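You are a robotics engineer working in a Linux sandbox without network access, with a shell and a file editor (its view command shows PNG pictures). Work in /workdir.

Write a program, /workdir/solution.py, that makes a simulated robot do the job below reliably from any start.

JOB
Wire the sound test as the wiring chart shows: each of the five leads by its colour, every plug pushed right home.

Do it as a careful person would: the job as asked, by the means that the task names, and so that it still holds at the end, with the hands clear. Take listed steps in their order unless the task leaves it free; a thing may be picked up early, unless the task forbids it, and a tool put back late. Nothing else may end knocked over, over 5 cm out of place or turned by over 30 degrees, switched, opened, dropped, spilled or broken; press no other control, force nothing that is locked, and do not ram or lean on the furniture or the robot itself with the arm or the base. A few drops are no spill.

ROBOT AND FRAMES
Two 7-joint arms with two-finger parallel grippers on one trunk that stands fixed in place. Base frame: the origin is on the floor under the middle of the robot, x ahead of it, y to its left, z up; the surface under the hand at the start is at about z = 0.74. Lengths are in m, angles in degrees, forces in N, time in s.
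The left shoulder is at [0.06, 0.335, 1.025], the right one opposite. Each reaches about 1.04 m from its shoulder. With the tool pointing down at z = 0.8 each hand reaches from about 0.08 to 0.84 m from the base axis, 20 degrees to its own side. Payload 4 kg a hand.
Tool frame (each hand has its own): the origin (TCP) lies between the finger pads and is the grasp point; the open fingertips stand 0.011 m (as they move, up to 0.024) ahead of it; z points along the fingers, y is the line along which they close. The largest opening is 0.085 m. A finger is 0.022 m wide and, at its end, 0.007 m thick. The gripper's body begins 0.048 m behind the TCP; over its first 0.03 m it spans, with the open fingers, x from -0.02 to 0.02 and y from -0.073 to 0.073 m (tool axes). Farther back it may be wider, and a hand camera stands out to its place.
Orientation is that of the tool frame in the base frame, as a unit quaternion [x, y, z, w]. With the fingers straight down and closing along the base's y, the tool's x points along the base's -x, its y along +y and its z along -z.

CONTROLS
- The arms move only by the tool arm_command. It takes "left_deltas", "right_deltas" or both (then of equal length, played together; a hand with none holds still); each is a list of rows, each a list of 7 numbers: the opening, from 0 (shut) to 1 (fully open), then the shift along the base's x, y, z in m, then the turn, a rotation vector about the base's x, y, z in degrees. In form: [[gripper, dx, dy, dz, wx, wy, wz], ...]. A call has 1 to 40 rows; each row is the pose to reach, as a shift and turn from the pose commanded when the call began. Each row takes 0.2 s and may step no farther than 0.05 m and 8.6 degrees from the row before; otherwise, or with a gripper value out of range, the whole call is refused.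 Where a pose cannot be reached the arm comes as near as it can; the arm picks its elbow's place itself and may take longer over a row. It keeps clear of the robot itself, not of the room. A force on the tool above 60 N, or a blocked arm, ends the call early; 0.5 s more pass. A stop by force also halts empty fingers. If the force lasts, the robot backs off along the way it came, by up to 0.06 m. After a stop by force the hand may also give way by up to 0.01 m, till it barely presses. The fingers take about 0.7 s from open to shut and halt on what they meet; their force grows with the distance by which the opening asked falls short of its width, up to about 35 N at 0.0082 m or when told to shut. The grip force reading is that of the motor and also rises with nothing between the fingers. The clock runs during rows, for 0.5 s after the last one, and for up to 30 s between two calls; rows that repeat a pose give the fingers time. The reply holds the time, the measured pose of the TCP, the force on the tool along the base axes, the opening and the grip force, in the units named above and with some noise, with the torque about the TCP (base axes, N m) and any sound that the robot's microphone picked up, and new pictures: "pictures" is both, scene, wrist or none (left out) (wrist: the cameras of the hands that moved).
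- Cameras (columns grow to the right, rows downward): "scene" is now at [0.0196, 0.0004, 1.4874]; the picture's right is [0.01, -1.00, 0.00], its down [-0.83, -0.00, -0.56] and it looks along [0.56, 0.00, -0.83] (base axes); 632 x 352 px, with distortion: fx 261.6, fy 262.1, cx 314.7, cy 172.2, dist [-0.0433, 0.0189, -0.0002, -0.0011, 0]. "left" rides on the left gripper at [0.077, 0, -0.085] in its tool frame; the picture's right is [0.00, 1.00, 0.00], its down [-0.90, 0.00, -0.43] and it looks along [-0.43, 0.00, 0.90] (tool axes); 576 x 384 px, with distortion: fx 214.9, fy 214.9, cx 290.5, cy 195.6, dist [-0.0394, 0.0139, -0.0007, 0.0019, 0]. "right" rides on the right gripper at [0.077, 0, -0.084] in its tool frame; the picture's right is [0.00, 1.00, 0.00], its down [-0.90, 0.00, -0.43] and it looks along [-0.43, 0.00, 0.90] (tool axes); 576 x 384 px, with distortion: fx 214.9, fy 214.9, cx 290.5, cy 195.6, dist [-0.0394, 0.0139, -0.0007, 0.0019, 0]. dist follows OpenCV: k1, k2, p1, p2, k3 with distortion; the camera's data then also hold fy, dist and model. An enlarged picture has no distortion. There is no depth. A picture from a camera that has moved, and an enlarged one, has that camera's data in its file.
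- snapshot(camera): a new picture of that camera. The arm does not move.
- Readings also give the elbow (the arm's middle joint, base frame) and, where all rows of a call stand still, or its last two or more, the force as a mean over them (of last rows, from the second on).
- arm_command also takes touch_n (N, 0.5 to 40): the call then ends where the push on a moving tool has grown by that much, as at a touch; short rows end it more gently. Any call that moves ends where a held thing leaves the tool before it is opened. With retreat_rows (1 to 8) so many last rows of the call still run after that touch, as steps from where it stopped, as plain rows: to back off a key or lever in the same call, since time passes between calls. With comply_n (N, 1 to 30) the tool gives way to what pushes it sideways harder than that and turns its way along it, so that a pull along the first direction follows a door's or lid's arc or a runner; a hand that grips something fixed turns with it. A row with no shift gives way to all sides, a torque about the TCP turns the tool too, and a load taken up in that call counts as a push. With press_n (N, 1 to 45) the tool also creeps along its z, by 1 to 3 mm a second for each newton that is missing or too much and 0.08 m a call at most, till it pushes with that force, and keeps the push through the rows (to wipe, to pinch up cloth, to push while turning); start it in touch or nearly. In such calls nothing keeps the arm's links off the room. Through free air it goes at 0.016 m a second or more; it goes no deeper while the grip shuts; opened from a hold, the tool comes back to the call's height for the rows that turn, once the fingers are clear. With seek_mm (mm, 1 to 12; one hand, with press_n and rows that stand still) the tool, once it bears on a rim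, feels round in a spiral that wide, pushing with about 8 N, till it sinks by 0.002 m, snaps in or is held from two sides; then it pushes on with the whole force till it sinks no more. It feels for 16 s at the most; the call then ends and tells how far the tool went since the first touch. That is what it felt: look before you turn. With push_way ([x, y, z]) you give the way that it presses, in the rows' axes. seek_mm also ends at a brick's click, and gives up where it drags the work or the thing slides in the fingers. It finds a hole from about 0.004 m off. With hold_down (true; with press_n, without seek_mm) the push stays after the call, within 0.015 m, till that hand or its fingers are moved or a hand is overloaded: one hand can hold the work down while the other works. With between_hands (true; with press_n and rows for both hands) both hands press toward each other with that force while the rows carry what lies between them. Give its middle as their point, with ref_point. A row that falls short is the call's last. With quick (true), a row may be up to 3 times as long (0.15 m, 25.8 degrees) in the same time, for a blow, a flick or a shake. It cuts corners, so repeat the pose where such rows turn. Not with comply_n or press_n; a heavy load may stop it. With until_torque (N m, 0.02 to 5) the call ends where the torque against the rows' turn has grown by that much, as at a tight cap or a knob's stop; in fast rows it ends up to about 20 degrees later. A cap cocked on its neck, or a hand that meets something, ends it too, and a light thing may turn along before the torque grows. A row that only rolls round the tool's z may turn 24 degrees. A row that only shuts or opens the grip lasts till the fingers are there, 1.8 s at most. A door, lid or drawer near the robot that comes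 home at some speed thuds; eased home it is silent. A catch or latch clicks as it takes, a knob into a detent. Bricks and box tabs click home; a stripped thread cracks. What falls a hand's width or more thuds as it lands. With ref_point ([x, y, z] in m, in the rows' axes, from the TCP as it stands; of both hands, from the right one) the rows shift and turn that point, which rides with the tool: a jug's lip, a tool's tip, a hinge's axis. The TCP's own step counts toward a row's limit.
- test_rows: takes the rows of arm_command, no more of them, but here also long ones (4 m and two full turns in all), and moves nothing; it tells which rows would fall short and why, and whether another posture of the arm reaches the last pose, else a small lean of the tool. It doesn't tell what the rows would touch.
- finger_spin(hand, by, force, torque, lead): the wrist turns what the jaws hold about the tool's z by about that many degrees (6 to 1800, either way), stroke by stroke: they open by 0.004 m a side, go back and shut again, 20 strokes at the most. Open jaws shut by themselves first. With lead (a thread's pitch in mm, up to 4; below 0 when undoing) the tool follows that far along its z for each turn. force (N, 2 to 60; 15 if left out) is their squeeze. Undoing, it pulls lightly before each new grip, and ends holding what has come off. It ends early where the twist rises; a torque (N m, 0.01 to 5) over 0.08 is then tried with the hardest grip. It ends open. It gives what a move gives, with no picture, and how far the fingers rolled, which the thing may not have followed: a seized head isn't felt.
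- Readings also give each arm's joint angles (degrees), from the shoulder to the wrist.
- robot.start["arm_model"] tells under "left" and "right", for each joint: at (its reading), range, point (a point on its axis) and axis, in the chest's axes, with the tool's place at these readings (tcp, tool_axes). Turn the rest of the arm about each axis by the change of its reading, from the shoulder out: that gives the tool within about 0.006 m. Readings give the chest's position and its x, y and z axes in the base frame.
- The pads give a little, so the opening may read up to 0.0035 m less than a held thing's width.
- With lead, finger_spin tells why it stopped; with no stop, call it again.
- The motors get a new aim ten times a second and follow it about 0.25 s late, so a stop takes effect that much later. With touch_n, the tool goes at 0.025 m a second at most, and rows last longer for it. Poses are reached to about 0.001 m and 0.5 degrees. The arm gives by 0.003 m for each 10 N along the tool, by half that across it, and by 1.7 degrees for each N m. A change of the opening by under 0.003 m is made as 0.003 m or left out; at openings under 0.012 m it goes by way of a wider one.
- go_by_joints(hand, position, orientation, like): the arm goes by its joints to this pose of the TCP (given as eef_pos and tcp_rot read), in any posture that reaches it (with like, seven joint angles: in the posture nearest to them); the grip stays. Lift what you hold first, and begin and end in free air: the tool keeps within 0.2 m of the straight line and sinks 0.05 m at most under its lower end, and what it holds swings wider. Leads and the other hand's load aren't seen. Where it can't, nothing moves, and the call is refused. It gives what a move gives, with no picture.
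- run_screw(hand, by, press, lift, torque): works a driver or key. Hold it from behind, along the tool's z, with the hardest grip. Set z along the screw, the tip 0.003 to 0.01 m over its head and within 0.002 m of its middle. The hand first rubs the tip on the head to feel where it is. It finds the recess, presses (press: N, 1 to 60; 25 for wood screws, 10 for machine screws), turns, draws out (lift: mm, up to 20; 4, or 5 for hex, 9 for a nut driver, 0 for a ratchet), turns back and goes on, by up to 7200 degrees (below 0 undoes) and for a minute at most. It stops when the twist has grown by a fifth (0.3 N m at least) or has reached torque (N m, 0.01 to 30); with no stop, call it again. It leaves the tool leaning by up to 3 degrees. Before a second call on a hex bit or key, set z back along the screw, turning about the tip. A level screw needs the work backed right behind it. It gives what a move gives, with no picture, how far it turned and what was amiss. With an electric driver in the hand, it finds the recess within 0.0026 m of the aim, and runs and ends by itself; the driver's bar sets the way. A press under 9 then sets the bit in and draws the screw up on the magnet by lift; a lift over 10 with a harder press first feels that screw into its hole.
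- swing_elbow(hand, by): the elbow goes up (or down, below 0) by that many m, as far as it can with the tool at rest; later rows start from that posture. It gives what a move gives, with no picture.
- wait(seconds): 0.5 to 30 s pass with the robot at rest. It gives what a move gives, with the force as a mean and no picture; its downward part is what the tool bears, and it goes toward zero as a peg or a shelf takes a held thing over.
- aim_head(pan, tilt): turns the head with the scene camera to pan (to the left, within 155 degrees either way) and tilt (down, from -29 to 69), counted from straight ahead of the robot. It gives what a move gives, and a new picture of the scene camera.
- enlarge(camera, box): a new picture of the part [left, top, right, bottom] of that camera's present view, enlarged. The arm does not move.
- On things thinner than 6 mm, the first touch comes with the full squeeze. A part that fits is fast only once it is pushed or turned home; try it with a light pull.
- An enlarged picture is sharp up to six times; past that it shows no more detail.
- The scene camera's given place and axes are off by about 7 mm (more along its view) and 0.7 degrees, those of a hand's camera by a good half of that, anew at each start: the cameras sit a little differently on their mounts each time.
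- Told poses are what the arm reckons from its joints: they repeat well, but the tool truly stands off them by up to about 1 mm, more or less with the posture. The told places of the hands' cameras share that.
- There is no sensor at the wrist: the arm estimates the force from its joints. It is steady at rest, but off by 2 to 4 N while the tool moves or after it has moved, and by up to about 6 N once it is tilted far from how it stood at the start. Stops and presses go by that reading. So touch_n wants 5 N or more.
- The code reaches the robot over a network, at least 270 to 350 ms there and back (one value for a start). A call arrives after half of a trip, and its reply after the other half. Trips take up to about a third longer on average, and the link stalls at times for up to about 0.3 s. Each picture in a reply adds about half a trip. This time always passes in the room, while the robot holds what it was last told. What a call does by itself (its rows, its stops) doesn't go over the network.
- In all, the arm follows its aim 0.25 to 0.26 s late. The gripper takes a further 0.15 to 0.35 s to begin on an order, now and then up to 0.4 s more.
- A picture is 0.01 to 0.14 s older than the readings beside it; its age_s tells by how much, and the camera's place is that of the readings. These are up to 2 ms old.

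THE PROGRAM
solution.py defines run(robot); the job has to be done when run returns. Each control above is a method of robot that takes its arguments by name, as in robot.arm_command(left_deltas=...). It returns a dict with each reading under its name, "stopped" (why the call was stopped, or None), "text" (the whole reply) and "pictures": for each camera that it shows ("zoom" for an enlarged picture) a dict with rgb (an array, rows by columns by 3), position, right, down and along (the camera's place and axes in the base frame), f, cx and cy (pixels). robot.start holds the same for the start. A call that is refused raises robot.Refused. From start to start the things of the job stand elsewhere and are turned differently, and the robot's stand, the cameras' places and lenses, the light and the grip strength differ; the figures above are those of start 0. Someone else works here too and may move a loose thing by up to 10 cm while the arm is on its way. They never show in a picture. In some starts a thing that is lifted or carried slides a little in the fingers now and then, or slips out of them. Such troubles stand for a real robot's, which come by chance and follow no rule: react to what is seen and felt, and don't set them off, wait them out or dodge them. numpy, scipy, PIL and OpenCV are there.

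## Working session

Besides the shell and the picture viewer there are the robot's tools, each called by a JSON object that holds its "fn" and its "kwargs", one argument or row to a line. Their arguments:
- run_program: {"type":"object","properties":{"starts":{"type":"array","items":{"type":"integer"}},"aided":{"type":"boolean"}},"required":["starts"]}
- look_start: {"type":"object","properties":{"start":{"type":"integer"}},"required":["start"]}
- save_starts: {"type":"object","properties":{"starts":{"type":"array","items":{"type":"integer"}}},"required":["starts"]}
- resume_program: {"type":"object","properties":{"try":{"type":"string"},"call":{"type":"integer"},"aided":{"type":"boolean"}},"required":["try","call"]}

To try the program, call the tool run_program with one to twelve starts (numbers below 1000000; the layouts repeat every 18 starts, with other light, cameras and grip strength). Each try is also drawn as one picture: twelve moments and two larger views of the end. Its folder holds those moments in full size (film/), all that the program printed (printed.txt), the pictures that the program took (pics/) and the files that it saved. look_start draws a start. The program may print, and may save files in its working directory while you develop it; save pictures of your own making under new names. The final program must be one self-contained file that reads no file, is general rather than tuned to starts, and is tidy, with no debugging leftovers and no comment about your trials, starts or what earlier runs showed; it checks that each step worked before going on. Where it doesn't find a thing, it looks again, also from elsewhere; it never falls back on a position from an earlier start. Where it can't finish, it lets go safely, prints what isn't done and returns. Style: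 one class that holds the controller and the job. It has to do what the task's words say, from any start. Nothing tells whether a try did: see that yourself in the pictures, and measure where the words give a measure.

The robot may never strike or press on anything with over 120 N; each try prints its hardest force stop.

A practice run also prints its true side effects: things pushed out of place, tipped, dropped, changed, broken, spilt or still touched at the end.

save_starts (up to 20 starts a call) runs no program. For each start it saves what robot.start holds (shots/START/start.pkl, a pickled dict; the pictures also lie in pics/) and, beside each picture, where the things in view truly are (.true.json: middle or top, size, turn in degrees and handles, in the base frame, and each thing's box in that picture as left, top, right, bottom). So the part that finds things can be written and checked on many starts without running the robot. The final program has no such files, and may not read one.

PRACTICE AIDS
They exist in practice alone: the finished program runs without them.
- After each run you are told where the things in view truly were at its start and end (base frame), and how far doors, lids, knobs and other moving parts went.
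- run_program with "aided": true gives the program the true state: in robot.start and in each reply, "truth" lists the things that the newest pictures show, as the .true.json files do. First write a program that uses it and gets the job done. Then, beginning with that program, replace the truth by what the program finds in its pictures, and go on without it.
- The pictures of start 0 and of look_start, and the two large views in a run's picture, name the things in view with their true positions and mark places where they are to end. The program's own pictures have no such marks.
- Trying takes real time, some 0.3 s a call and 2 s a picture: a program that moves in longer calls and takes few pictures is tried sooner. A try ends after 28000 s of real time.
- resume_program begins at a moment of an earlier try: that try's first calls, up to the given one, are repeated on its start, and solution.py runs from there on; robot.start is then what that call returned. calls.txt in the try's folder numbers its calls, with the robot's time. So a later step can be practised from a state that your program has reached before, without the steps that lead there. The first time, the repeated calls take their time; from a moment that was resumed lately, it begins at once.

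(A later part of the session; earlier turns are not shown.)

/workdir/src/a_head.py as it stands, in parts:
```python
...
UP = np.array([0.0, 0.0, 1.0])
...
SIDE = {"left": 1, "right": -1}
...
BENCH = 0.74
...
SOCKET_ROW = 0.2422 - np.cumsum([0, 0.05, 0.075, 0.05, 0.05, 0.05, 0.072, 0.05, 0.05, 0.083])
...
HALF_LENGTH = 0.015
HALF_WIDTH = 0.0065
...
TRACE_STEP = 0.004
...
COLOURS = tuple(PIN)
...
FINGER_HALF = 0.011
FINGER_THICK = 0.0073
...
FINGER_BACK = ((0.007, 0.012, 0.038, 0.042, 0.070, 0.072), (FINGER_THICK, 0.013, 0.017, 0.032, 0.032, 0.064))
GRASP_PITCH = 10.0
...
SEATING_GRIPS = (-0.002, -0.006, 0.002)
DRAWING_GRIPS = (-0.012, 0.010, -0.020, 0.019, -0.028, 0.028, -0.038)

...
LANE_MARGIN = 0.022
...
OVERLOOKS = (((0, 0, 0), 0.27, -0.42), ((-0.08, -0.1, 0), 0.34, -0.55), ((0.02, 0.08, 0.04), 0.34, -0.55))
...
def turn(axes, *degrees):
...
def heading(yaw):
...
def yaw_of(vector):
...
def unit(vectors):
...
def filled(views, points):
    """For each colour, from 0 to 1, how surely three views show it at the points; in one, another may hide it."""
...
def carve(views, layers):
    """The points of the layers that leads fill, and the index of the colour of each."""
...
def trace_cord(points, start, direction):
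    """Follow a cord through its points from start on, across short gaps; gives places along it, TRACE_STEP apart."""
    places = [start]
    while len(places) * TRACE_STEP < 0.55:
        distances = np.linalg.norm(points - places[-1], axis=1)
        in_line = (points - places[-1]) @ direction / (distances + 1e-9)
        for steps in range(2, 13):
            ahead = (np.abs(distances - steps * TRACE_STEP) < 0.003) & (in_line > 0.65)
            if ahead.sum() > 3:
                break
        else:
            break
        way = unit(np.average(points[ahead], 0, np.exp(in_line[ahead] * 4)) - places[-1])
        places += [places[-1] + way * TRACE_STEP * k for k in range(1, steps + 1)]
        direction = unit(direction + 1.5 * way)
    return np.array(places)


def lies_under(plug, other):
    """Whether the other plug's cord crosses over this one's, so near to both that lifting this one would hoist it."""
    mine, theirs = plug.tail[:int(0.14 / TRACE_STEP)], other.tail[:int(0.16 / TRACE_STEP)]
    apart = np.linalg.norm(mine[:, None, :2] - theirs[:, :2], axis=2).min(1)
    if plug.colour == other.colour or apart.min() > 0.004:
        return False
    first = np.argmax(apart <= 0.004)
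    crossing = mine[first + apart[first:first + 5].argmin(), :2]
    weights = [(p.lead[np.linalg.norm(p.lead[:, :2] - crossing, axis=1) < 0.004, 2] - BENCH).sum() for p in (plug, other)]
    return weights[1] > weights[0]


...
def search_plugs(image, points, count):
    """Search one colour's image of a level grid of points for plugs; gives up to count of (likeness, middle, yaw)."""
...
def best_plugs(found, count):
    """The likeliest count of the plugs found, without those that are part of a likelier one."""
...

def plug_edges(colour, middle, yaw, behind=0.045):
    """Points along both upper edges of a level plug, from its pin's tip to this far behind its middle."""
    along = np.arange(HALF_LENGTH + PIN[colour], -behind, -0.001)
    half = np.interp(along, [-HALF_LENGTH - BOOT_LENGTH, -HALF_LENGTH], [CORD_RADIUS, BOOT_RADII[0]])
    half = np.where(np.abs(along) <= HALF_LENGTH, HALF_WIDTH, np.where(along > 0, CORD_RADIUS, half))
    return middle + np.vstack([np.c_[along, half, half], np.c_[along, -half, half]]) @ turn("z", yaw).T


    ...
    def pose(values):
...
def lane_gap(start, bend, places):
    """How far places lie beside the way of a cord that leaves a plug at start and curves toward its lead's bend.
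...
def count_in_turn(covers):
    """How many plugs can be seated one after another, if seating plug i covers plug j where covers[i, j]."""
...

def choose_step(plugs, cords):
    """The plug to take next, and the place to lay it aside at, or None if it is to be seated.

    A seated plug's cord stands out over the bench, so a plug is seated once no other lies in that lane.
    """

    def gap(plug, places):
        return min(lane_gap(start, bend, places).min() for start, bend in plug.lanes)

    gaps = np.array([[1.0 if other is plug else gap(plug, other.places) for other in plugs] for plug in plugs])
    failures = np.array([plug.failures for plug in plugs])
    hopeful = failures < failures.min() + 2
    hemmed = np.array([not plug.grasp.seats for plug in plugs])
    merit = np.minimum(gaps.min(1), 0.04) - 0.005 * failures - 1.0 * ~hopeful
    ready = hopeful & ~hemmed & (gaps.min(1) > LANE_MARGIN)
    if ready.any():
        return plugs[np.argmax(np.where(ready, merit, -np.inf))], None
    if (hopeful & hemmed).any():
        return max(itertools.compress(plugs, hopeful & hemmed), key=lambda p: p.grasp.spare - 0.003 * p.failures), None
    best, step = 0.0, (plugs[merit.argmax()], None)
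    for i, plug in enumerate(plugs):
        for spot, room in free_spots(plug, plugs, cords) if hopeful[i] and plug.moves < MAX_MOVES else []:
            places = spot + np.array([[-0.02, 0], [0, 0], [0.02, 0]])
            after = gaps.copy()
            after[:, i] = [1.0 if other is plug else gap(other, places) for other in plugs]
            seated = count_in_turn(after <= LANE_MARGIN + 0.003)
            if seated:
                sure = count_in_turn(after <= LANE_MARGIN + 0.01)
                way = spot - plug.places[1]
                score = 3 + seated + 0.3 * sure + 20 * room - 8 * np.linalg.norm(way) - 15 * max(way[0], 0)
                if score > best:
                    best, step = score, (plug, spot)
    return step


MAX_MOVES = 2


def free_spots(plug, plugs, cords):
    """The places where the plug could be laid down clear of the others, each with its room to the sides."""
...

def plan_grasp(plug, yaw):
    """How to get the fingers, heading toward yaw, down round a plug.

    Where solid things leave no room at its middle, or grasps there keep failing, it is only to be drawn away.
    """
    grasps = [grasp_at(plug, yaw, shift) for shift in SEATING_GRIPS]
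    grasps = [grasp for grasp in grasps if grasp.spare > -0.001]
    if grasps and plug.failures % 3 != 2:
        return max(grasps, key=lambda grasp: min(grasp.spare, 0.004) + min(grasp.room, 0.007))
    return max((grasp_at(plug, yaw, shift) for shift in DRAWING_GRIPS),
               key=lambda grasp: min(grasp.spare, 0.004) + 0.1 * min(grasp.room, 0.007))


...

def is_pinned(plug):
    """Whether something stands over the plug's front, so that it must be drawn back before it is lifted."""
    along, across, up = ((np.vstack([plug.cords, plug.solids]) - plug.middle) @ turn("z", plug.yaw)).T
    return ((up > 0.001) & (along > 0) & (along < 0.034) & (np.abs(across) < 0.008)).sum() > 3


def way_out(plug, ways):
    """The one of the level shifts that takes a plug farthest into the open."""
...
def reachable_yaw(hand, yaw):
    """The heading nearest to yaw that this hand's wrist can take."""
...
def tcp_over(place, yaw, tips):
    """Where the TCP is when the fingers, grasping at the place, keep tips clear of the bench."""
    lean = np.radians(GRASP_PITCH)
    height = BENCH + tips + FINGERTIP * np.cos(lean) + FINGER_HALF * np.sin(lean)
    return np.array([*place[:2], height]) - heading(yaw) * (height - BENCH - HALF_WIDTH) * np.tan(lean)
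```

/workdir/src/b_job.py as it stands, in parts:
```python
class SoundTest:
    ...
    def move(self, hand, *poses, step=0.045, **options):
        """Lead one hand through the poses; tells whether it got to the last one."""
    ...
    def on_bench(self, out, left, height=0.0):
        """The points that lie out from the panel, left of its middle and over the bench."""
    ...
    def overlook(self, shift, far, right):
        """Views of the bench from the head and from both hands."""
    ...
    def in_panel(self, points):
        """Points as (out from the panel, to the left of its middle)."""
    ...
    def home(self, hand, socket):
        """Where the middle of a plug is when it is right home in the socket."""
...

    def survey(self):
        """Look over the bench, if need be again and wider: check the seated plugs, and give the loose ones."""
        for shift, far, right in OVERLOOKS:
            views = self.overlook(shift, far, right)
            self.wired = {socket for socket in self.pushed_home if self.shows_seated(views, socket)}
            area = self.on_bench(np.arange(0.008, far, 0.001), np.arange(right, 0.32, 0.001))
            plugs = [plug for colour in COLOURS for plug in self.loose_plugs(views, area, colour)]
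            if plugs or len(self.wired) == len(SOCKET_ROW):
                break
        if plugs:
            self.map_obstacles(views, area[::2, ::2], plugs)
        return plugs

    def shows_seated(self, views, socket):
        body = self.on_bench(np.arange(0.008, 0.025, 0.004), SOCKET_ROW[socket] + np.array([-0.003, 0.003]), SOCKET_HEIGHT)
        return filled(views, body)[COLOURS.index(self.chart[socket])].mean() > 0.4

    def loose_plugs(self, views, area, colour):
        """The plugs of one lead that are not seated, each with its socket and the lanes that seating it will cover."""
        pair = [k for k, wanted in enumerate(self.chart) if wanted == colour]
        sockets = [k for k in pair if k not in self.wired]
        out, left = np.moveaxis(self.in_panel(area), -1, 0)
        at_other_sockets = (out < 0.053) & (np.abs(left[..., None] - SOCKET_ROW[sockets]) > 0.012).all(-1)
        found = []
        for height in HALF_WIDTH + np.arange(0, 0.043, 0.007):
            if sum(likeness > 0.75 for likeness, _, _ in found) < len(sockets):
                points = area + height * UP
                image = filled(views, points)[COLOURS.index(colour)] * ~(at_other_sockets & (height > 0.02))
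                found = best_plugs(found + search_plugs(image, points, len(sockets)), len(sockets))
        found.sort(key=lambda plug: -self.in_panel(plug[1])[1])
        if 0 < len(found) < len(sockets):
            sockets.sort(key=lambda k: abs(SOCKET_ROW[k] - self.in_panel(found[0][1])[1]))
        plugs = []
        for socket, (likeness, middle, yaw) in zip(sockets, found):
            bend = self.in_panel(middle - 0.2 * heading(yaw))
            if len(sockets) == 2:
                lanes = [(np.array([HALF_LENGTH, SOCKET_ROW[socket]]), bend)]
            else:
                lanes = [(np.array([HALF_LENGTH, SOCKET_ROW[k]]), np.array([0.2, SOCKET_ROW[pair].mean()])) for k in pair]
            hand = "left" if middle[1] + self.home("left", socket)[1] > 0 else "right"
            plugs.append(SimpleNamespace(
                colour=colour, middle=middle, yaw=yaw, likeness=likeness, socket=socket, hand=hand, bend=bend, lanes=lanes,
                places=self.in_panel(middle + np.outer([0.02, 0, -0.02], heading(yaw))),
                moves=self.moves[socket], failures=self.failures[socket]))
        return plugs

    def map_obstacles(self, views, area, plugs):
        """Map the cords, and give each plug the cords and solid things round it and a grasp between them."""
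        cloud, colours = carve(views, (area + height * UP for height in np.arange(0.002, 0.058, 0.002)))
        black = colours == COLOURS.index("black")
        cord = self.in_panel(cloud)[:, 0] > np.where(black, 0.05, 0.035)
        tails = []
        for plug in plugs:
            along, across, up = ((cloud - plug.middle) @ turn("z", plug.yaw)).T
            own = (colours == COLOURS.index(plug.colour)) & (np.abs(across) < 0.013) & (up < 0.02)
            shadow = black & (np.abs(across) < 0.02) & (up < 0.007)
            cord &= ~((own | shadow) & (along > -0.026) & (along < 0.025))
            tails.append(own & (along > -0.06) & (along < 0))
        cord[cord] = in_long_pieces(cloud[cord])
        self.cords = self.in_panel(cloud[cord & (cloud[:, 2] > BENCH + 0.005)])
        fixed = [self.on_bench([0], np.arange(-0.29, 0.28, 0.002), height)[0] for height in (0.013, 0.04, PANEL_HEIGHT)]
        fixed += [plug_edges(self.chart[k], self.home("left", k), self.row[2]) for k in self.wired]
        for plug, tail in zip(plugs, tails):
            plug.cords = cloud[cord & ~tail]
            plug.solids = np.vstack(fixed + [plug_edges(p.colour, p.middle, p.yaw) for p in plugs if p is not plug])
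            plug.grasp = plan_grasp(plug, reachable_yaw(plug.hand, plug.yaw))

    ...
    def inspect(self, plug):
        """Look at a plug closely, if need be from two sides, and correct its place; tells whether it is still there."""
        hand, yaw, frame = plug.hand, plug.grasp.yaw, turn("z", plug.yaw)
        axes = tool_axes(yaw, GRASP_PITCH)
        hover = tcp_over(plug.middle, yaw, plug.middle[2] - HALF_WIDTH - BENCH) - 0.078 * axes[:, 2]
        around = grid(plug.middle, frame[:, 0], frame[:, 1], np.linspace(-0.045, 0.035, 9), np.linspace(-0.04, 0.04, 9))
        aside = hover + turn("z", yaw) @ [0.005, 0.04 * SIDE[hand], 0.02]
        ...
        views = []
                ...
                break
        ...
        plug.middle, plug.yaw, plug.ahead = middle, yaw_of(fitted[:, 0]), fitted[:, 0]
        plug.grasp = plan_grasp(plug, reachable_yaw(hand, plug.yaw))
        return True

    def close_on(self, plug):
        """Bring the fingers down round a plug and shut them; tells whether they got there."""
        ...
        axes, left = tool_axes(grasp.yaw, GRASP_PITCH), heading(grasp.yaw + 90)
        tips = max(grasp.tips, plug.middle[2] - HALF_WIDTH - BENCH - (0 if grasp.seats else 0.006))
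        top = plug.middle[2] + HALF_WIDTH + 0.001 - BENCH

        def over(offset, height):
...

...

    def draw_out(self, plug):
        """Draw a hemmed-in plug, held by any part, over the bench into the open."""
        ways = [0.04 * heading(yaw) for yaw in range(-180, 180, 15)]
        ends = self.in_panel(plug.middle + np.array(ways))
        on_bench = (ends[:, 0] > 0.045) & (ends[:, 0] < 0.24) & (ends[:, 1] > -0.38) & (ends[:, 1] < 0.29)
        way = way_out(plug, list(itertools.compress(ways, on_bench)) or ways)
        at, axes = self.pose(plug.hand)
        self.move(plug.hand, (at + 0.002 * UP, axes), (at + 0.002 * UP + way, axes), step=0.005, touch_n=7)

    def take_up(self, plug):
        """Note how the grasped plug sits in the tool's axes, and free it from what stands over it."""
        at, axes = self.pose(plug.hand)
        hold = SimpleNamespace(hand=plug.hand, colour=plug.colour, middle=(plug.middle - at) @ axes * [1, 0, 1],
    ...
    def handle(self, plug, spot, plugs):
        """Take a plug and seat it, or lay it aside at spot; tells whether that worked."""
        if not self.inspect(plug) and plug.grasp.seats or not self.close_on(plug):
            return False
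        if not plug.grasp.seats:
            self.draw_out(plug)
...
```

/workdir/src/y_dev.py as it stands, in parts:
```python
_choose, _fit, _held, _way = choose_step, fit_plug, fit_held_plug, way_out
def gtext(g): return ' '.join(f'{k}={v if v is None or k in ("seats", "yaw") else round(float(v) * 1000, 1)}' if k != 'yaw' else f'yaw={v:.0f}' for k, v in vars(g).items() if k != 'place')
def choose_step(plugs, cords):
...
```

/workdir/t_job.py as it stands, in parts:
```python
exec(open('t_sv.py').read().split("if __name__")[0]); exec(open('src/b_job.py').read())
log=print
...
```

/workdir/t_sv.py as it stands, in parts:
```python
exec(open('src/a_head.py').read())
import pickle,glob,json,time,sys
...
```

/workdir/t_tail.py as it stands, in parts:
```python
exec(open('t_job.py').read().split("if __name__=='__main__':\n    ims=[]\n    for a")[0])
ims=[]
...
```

```bash
cd /workdir && python3 - <<'E'
s=open('src/a_head.py').read()
s=s.replace("while len(places) * TRACE_STEP < 0.55:","while len(places) * TRACE_STEP < 0.16:")
s=s.replace("mine, theirs = plug.tail[:int(0.14 / TRACE_STEP)], other.tail[:int(0.16 / TRACE_STEP)]","mine, theirs = plug.tail[:int(0.13 / TRACE_STEP)], other.tail")
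s=s.replace('''def plug_edges(''','''def find_lump(points):
    """Where a lead's points lie as thick as a plug, however it is tilted, and its direction from the cord; or None."""
    counts = cKDTree(points).query_ball_point(points, 0.007, return_length=True)
    if counts.max(initial=0) < 110:
        return None
    middle = points[np.linalg.norm(points - points[counts.argmax()], axis=1) < 0.016].mean(0)
    ring = points[np.abs(np.linalg.norm(points - middle, axis=1) - 0.029) < 0.004]
    return (middle, unit(middle - np.median(ring, 0))) if len(ring) else None


def plug_edges(''')
s=s.replace("DRAWING_GRIPS = (-0.012, 0.010, -0.020, 0.019, -0.028, 0.028, -0.038)","DRAWING_GRIPS = (-0.012, 0.010, -0.020, 0.019, -0.028, 0.028)")
old=s[s.index("def choose_step"):s.index("MAX_MOVES = 2")]
new='''def choose_step(plugs, cords):
    """The plug to take next, and the place to lay it aside at, or None if it is to be seated.

    A seated plug's cord stands out over the bench, so a plug is seated once no other lies in that lane.
    """

    def gap(plug, places):
        return min(lane_gap(start, bend, places).min() for start, bend in plug.lanes)

    under = np.array([[lies_under(plug, other) for other in plugs] for plug in plugs])
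    gaps = np.array([[1.0 if other is plug else gap(plug, other.places) for other in plugs] for plug in plugs]) - under
    failures = np.array([plug.failures for plug in plugs])
    hopeful = failures < failures.min() + 3
    hemmed = np.array([not plug.grasp.seats for plug in plugs])
    merit = np.minimum(gaps.min(1), 0.04) - 0.005 * failures - 3.0 * ~hopeful
    ready = hopeful & ~hemmed & (gaps.min(1) > LANE_MARGIN)
    if ready.any():
        return plugs[np.argmax(np.where(ready, merit, -np.inf))], None
    if (hopeful & hemmed).any():
        return max(itertools.compress(plugs, hopeful & hemmed), key=lambda p: p.grasp.merit - 0.002 * p.failures), None
    best, step = 0.0, (plugs[merit.argmax()], None)
    for i, plug in enumerate(plugs):
        if not hopeful[i] or under[i].any() or plug.moves >= MAX_MOVES:
            continue
        for spot, room in free_spots(plug, plugs, cords):
            places = spot + np.array([[-0.02, 0], [0, 0], [0.02, 0]])
            after = gaps.copy()
            after[:, i] = [1.0 if other is plug else gap(other, places) for other in plugs] - under[:, i] * 1.0
            seated = count_in_turn(after <= LANE_MARGIN + 0.003)
            if seated:
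                sure = count_in_turn(after <= LANE_MARGIN + 0.01)
                way = spot - plug.places[1]
                score = 3 + seated + 0.3 * sure + 20 * room - 8 * np.linalg.norm(way) - 15 * max(way[0], 0)
                if score > best:
                    best, step = score, (plug, spot)
    return step


'''
s=s.replace(old,new)
old=s[s.index("def plan_grasp"):s.index("def is_pinned")]
new='''def plan_grasp(plug):
    """How to take a plug.

    Where it is tilted, solid things leave no room at its middle, or grasps there keep failing, it is only to be
    drawn into the open, by its pin, its boot or its cord.
    """
    yaw, edges = reachable_yaw(plug.hand, plug.yaw), plug_edges(plug.colour, plug.middle, plug.yaw)
    grasps = [grasp_at(plug, plug.middle + shift * plug.ahead, yaw, edges, shift in SEATING_GRIPS)
              for shift in (SEATING_GRIPS + DRAWING_GRIPS if plug.level else ())]
    seating = [grasp for grasp in grasps if grasp.seats and grasp.spare > -0.001]
    if seating and plug.failures % 3 != 2:
        return max(seating, key=lambda grasp: min(grasp.spare, 0.004) + min(grasp.room, 0.007))
    grasps = [grasp for grasp in grasps if not grasp.seats]
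    for k in range(4, len(plug.tail) - 3, 3):
        away = unit((plug.tail[k + 3] - plug.tail[k - 3]) * [1, 1, 0] + 1e-9)
        yaw = reachable_yaw(plug.hand, SIDE[plug.hand] * ((SIDE[plug.hand] * yaw_of(away) + 58) % 180 - 58))
        edges = np.vstack([plug.tail[k - 3:k + 4] + side * 0.0035 * np.cross(UP, away) for side in (1, -1)])
        grasp = grasp_at(plug, plug.tail[k], yaw, edges, False)
        grasp.tow, grasp.entry, grasp.merit = 0.05 * away, None, min(grasp.spare, grasp.room, 0.003) - 0.00005 * k
        grasps.append(grasp)
    grasps.sort(key=lambda grasp: -grasp.merit)
    return grasps[plug.failures // 3 % min(4, len(grasps))]


def grasp_at(plug, place, yaw, edges, seats):
    """The grasp round a plug's edges at place. spare is the room left to solid things, room that to cords."""

    def in_way(points):
        along, across, up = ((points - place) @ turn("z", yaw)).T
        chosen = np.abs(along + up * np.tan(np.radians(GRASP_PITCH))) < np.where(up < 0.036, FINGER_HALF, 0.02) + 0.001
        return across[chosen], up[chosen]

    def nearest(across, thickness, skip=0):
        return np.array([np.r_[np.sort((side * across - thickness)[side * across >= 0]), [0.05] * 3][skip] for side in (1, -1)])

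    own = in_way(edges)[0]
    least = np.array([own.max(initial=0), -own.min(initial=0)]) + 0.0025
    height = place[2] - BENCH
    tips = max(0.0048, height - HALF_WIDTH) if seats else max(0.0015, height - 0.009)
    across, up = in_way(plug.solids)
    reached = height + up - tips
    solids = nearest(across[reached > 0], np.interp(reached[reached > 0], *FINGER_BACK) + 0.001)
    across, up = in_way(plug.cords)
    raised = up > (0.001 if seats else tips - height)
    cords = nearest(across[raised], FINGER_THICK + 0.003, 2)
    jaws = np.clip(np.minimum(solids, cords), least, least + 0.004)
    entry = None
    if (cords - least).min() < -0.003:
        offsets = sorted(np.arange(-0.04, 0.041, 0.001), key=abs)
        hits = [(np.abs(across[raised] - offset) < FINGER_THICK + 0.004).sum() for offset in offsets]
        entry = offsets[np.argmin(np.maximum(hits, 2))]
    flat = ~raised & (across < jaws[0] + FINGER_THICK) & (across > -jaws[1] - FINGER_THICK)
    if seats and flat.sum() < 5 and entry is None and (solids - jaws).min() > 0.005:
        tips = max(0.0015, height - HALF_WIDTH)
    spare, room = (solids - least).min(), (cords - least).min()
    return SimpleNamespace(place=place, yaw=yaw, seats=seats, offset=(jaws[0] - jaws[1]) / 2, gap=jaws.sum(), entry=entry,
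                           tips=tips, spare=spare, room=room, merit=min(spare, 0.004) + 0.15 * min(room, 0), tow=None)


'''
s=s.replace(old,new)
s=s.replace("heading(yaw) * (height - BENCH - HALF_WIDTH) * np.tan(lean)","heading(yaw) * (height - place[2]) * np.tan(lean)")
open('src/a_head.py','w').write(s)

s=open('src/b_job.py').read()
old=s[s.index("    def survey"):s.index("    def shows_seated")]
s=s.replace(old,'''    def survey(self):
        """Look over the bench, if need be again and wider: check the seated plugs, and give the loose ones."""
        for shift, far, right in OVERLOOKS:
            views = self.overlook(shift, far, right)
            self.wired = {socket for socket in self.pushed_home if self.shows_seated(views, socket)}
            area = self.on_bench(np.arange(0.008, far, 0.001), np.arange(right, 0.32, 0.001))
            cloud, colours = carve(views, (area[::2, ::2] + height * UP for height in np.arange(0.002, 0.058, 0.002)))
            plugs = [plug for k, colour in enumerate(COLOURS)
                     for plug in self.loose_plugs(views, area, colour, cloud[colours == k])]
            if len(plugs) + len(self.wired) == len(SOCKET_ROW):
                break
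        self.map_obstacles(cloud, colours, plugs)
        return plugs

''')
old=s[s.index("    def loose_plugs"):s.index("    def map_obstacles")]
s=s.replace(old,'''    def find_plugs(self, views, area, colour, lead, sockets):
        """Up to one plug of this colour for each of the sockets; lead is the points that its lead fills."""
        out, left = np.moveaxis(self.in_panel(area), -1, 0)
        at_other_sockets = (out < 0.053) & (np.abs(left[..., None] - SOCKET_ROW[sockets]) > 0.012).all(-1)
        found = []
        for height in HALF_WIDTH + np.arange(0, 0.043, 0.007):
            if sum(likeness > 0.75 for likeness, _, _ in found) < len(sockets):
                points = area + height * UP
                image = filled(views, points)[COLOURS.index(colour)] * ~(at_other_sockets & (height > 0.02))
                found = best_plugs(found + search_plugs(image, points, len(sockets)), len(sockets))
        plugs = []
        for likeness, middle, yaw in found:
            tail = trace_cord(lead, middle - 0.02 * heading(yaw), -heading(yaw))
            if likeness > 0.75 or len(tail) > 10:
                plugs.append(SimpleNamespace(middle=middle, ahead=heading(yaw), tail=tail, level=True, likeness=likeness))
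        if len(plugs) < len(sockets):
            known = [plug.middle for plug in plugs] + [self.home("left", k) for k in self.wired if self.chart[k] == colour]
            lump = find_lump(lead[np.all([np.linalg.norm(lead - at, axis=1) > 0.022 for at in known + [UP]], 0)])
            tail = trace_cord(lead, lump[0] - 0.02 * lump[1], -lump[1]) if lump else []
            if len(tail) > 10:
                plugs.append(SimpleNamespace(middle=lump[0], ahead=lump[1], tail=tail, level=False, likeness=0))
        return plugs

    def loose_plugs(self, views, area, colour, lead):
        """The plugs of one lead that are not seated, each with its socket and the lanes that seating it will cover."""
        pair = [k for k, wanted in enumerate(self.chart) if wanted == colour]
        sockets = [k for k in pair if k not in self.wired]
        plugs = sorted(self.find_plugs(views, area, colour, lead, sockets), key=lambda plug: -plug.middle[1])
        if len(plugs) == 1:
            sockets.sort(key=lambda k: abs(self.home("left", k)[1] - plugs[0].middle[1]))
        for socket, plug in zip(sockets, plugs):
            plug.colour, plug.lead, plug.socket, plug.yaw = colour, lead, socket, yaw_of(plug.ahead)
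            plug.hand = "left" if plug.middle[1] + self.home("left", socket)[1] > 0 else "right"
            plug.places = self.in_panel(plug.middle + np.outer([0.02, 0, -0.02], plug.ahead))
            plug.moves, plug.failures = self.moves[socket], self.failures[socket]
            plug.bend = self.in_panel(plug.middle - 0.2 * heading(plug.yaw))
            if len(sockets) == 2:
                plug.lanes = [(np.array([HALF_LENGTH, SOCKET_ROW[socket]]), plug.bend)]
            else:
                plug.lanes = [(np.array([HALF_LENGTH, SOCKET_ROW[k]]), np.array([0.2, SOCKET_ROW[pair].mean()])) for k in pair]
        return plugs

''')
s=s.replace('''    def map_obstacles(self, views, area, plugs):
        """Map the cords, and give each plug the cords and solid things round it and a grasp between them."""
        cloud, colours = carve(views, (area + height * UP for height in np.arange(0.002, 0.058, 0.002)))
''','''    def map_obstacles(self, cloud, colours, plugs):
        """Pick out the cords, and give each plug the cords and solid things round it and a grasp between them."""
''')
s=s.replace('''        tails = []
        for plug in plugs:''','''        for plug in plugs:''')
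s=s.replace('''            tails.append(own & (along > -0.06) & (along < 0))
''','')
s=s.replace('''        for plug, tail in zip(plugs, tails):
            plug.cords = cloud[cord & ~tail]''','''        for plug in plugs:
            tail = (black | (colours == COLOURS.index(plug.colour))) & (cKDTree(plug.tail).query(cloud)[0] < 0.009)
            plug.cords = cloud[cord & ~tail]''')
s=s.replace("plug.grasp = plan_grasp(plug, reachable_yaw(plug.hand, plug.yaw))","plug.grasp = plan_grasp(plug)")
s=s.replace("plug.grasp = plan_grasp(plug, reachable_yaw(hand, plug.yaw))","plug.grasp = plan_grasp(plug)")
s=s.replace('''        tips = max(grasp.tips, plug.middle[2] - HALF_WIDTH - BENCH - (0 if grasp.seats else 0.006))
        top = plug.middle[2] + HALF_WIDTH + 0.001 - BENCH
''','''        tips, top = grasp.tips, grasp.place[2] + HALF_WIDTH + 0.001 - BENCH
''')
old=s[s.index("    def draw_out"):s.index("    def take_up")]
s=s.replace(old,'''    def draw_out(self, plug):
        """Draw a hemmed-in plug, held by any part, over the bench into the open."""
        way = plug.grasp.tow
        if way is None:
            ways = [0.04 * heading(yaw) for yaw in range(-180, 180, 15)]
            out, left = self.in_panel(plug.middle + np.array(ways)).T
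            inside = (out > 0.045) & (out < 0.24) & (left > -0.38) & (left < 0.29)
            way = way_out(plug, list(itertools.compress(ways, inside)) or ways)
        at, axes = self.pose(plug.hand)
        self.move(plug.hand, (at + 0.002 * UP, axes), (at + 0.002 * UP + way, axes), step=0.005, touch_n=7)

''')
s=s.replace('''        if not self.inspect(plug) and plug.grasp.seats or not self.close_on(plug):
            return False
''','''        if plug.grasp.tow is None and not self.inspect(plug) or not self.close_on(plug):
            return False
''')
open('src/b_job.py','w').write(s)
for f in ('t_job.py','src/y_dev.py'):
    s=open(f).read()
    s=s.replace("if k != 'place')","if k not in ('place', 'tow', 'merit')) + ('' if g.tow is None else f' TOW {np.round(g.tow * 1000)}')")
    open(f,'w').write(s)
E
python3 t_job.py runs/009_start3/survey{8,11,13,14}.pkl runs/009_start1/survey{1,9,11,12,13,14,20}.pkl runs/012_start1/survey{2,3,4,5}.pkl
```

```text
009_start3/survey8.pkl 4 6 -> black 1 None 1.6s
009_start3/survey11.pkl 2 8 -> red 0 None 0.9s
009_start3/survey13.pkl 2 8 -> red 0 None 0.9s
009_start3/survey14.pkl 1 9 -> black 1 None 0.9s
009_start1/survey1.pkl 10 0 -> red 3 None 2.3s
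009_start1/survey9.pkl 4 6 -> yellow 4 None 1.2s
009_start1/survey11.pkl 2 8 -> yellow 8 None 0.8s
009_start1/survey12.pkl 1 8 -> green 7 None 9.0s
009_start1/survey13.pkl 2 8 -> green 7 None 2.5s
    yellow 8 0.56 [  81. -258.] -36.0 shift -150 yaw=-69.21782457117592 seats=False offset=-0.1 gap=20.1 entry=None tips=1.5 spare=43.9 room=43.9 TOW [-18.  47.   0.] True
    green 7 0.78 [  86. -249.] -24.000000000000004 shift -130 yaw=34.499181634008266 seats=False offset=-0.8 gap=21.6 entry=None tips=1.5 spare=42.4 room=44.0 TOW [-41. -28.   0.] False
009_start1/survey14.pkl 2 8 -> yellow 8 None 1.0s
    yellow 8 0.93 [  81. -258.] -36.0 shift 28 yaw=-36.0 seats=False offset=2.0 gap=22.0 entry=0.0 tips=1.5 spare=3.5 room=-7.8 False
    green 7 0.87 [  97. -266.] -52.0 shift -117 yaw=18.26838004622681 seats=False offset=-0.8 gap=21.6 entry=None tips=1.5 spare=42.4 room=51.7 TOW [-47. -16.   0.] True
009_start1/survey20.pkl 2 8 -> green 7 None 1.0s
    yellow 8 0.92 [  83. -267.] -40.0 shift -151 yaw=-62.13162199526937 seats=False offset=-0.1 gap=20.4 entry=None tips=1.5 spare=43.7 room=43.7 TOW [-23.  44.   0.] True
    green 7 0.88 [ 100. -275.] -59.99999999999999 shift -115 yaw=14.745815283674148 seats=False offset=-0.5 gap=21.3 entry=None tips=1.5 spare=42.9 room=37.5 TOW [-48. -13.   0.] True
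012_start1/survey2.pkl 2 8 -> yellow 8 None 0.9s
    green 7 0.94 [  90. -262.] -68.0 shift -2 yaw=-68.0 seats=True offset=2.0 gap=22.0 entry=3.0 tips=4.8 spare=14.2 room=-10.8 True
012_start1/survey3.pkl 1 9 -> yellow 8 None 1.8s
    yellow 8 0.00 [  19.1 -170.5] -19.006610399212835 shift -141 yaw=-28.39729259803903 seats=False offset=0.3 gap=19.4 entry=None tips=7.8 spare=43.5 room=2.9 TOW [-44.  24.   0.] True
012_start1/survey4.pkl 1 9 -> yellow 8 None 1.7s
    yellow 8 0.00 [  19.3 -170.4] -17.212257147135585 shift -63 yaw=-9.47555307073469 seats=False offset=0.0 gap=20.3 entry=None tips=28.7 spare=43.9 room=26.8 TOW [-49.   8.   0.] True
012_start1/survey5.pkl 1 9 -> yellow 8 None 1.7s
    yellow 8 0.00 [  22.5 -169.5] -21.145812380943457 shift -63 yaw=-8.892799156293194 seats=False offset=-0.0 gap=20.5 entry=None tips=28.7 spare=43.8 room=26.7 TOW [-49.   8.   0.] True
```

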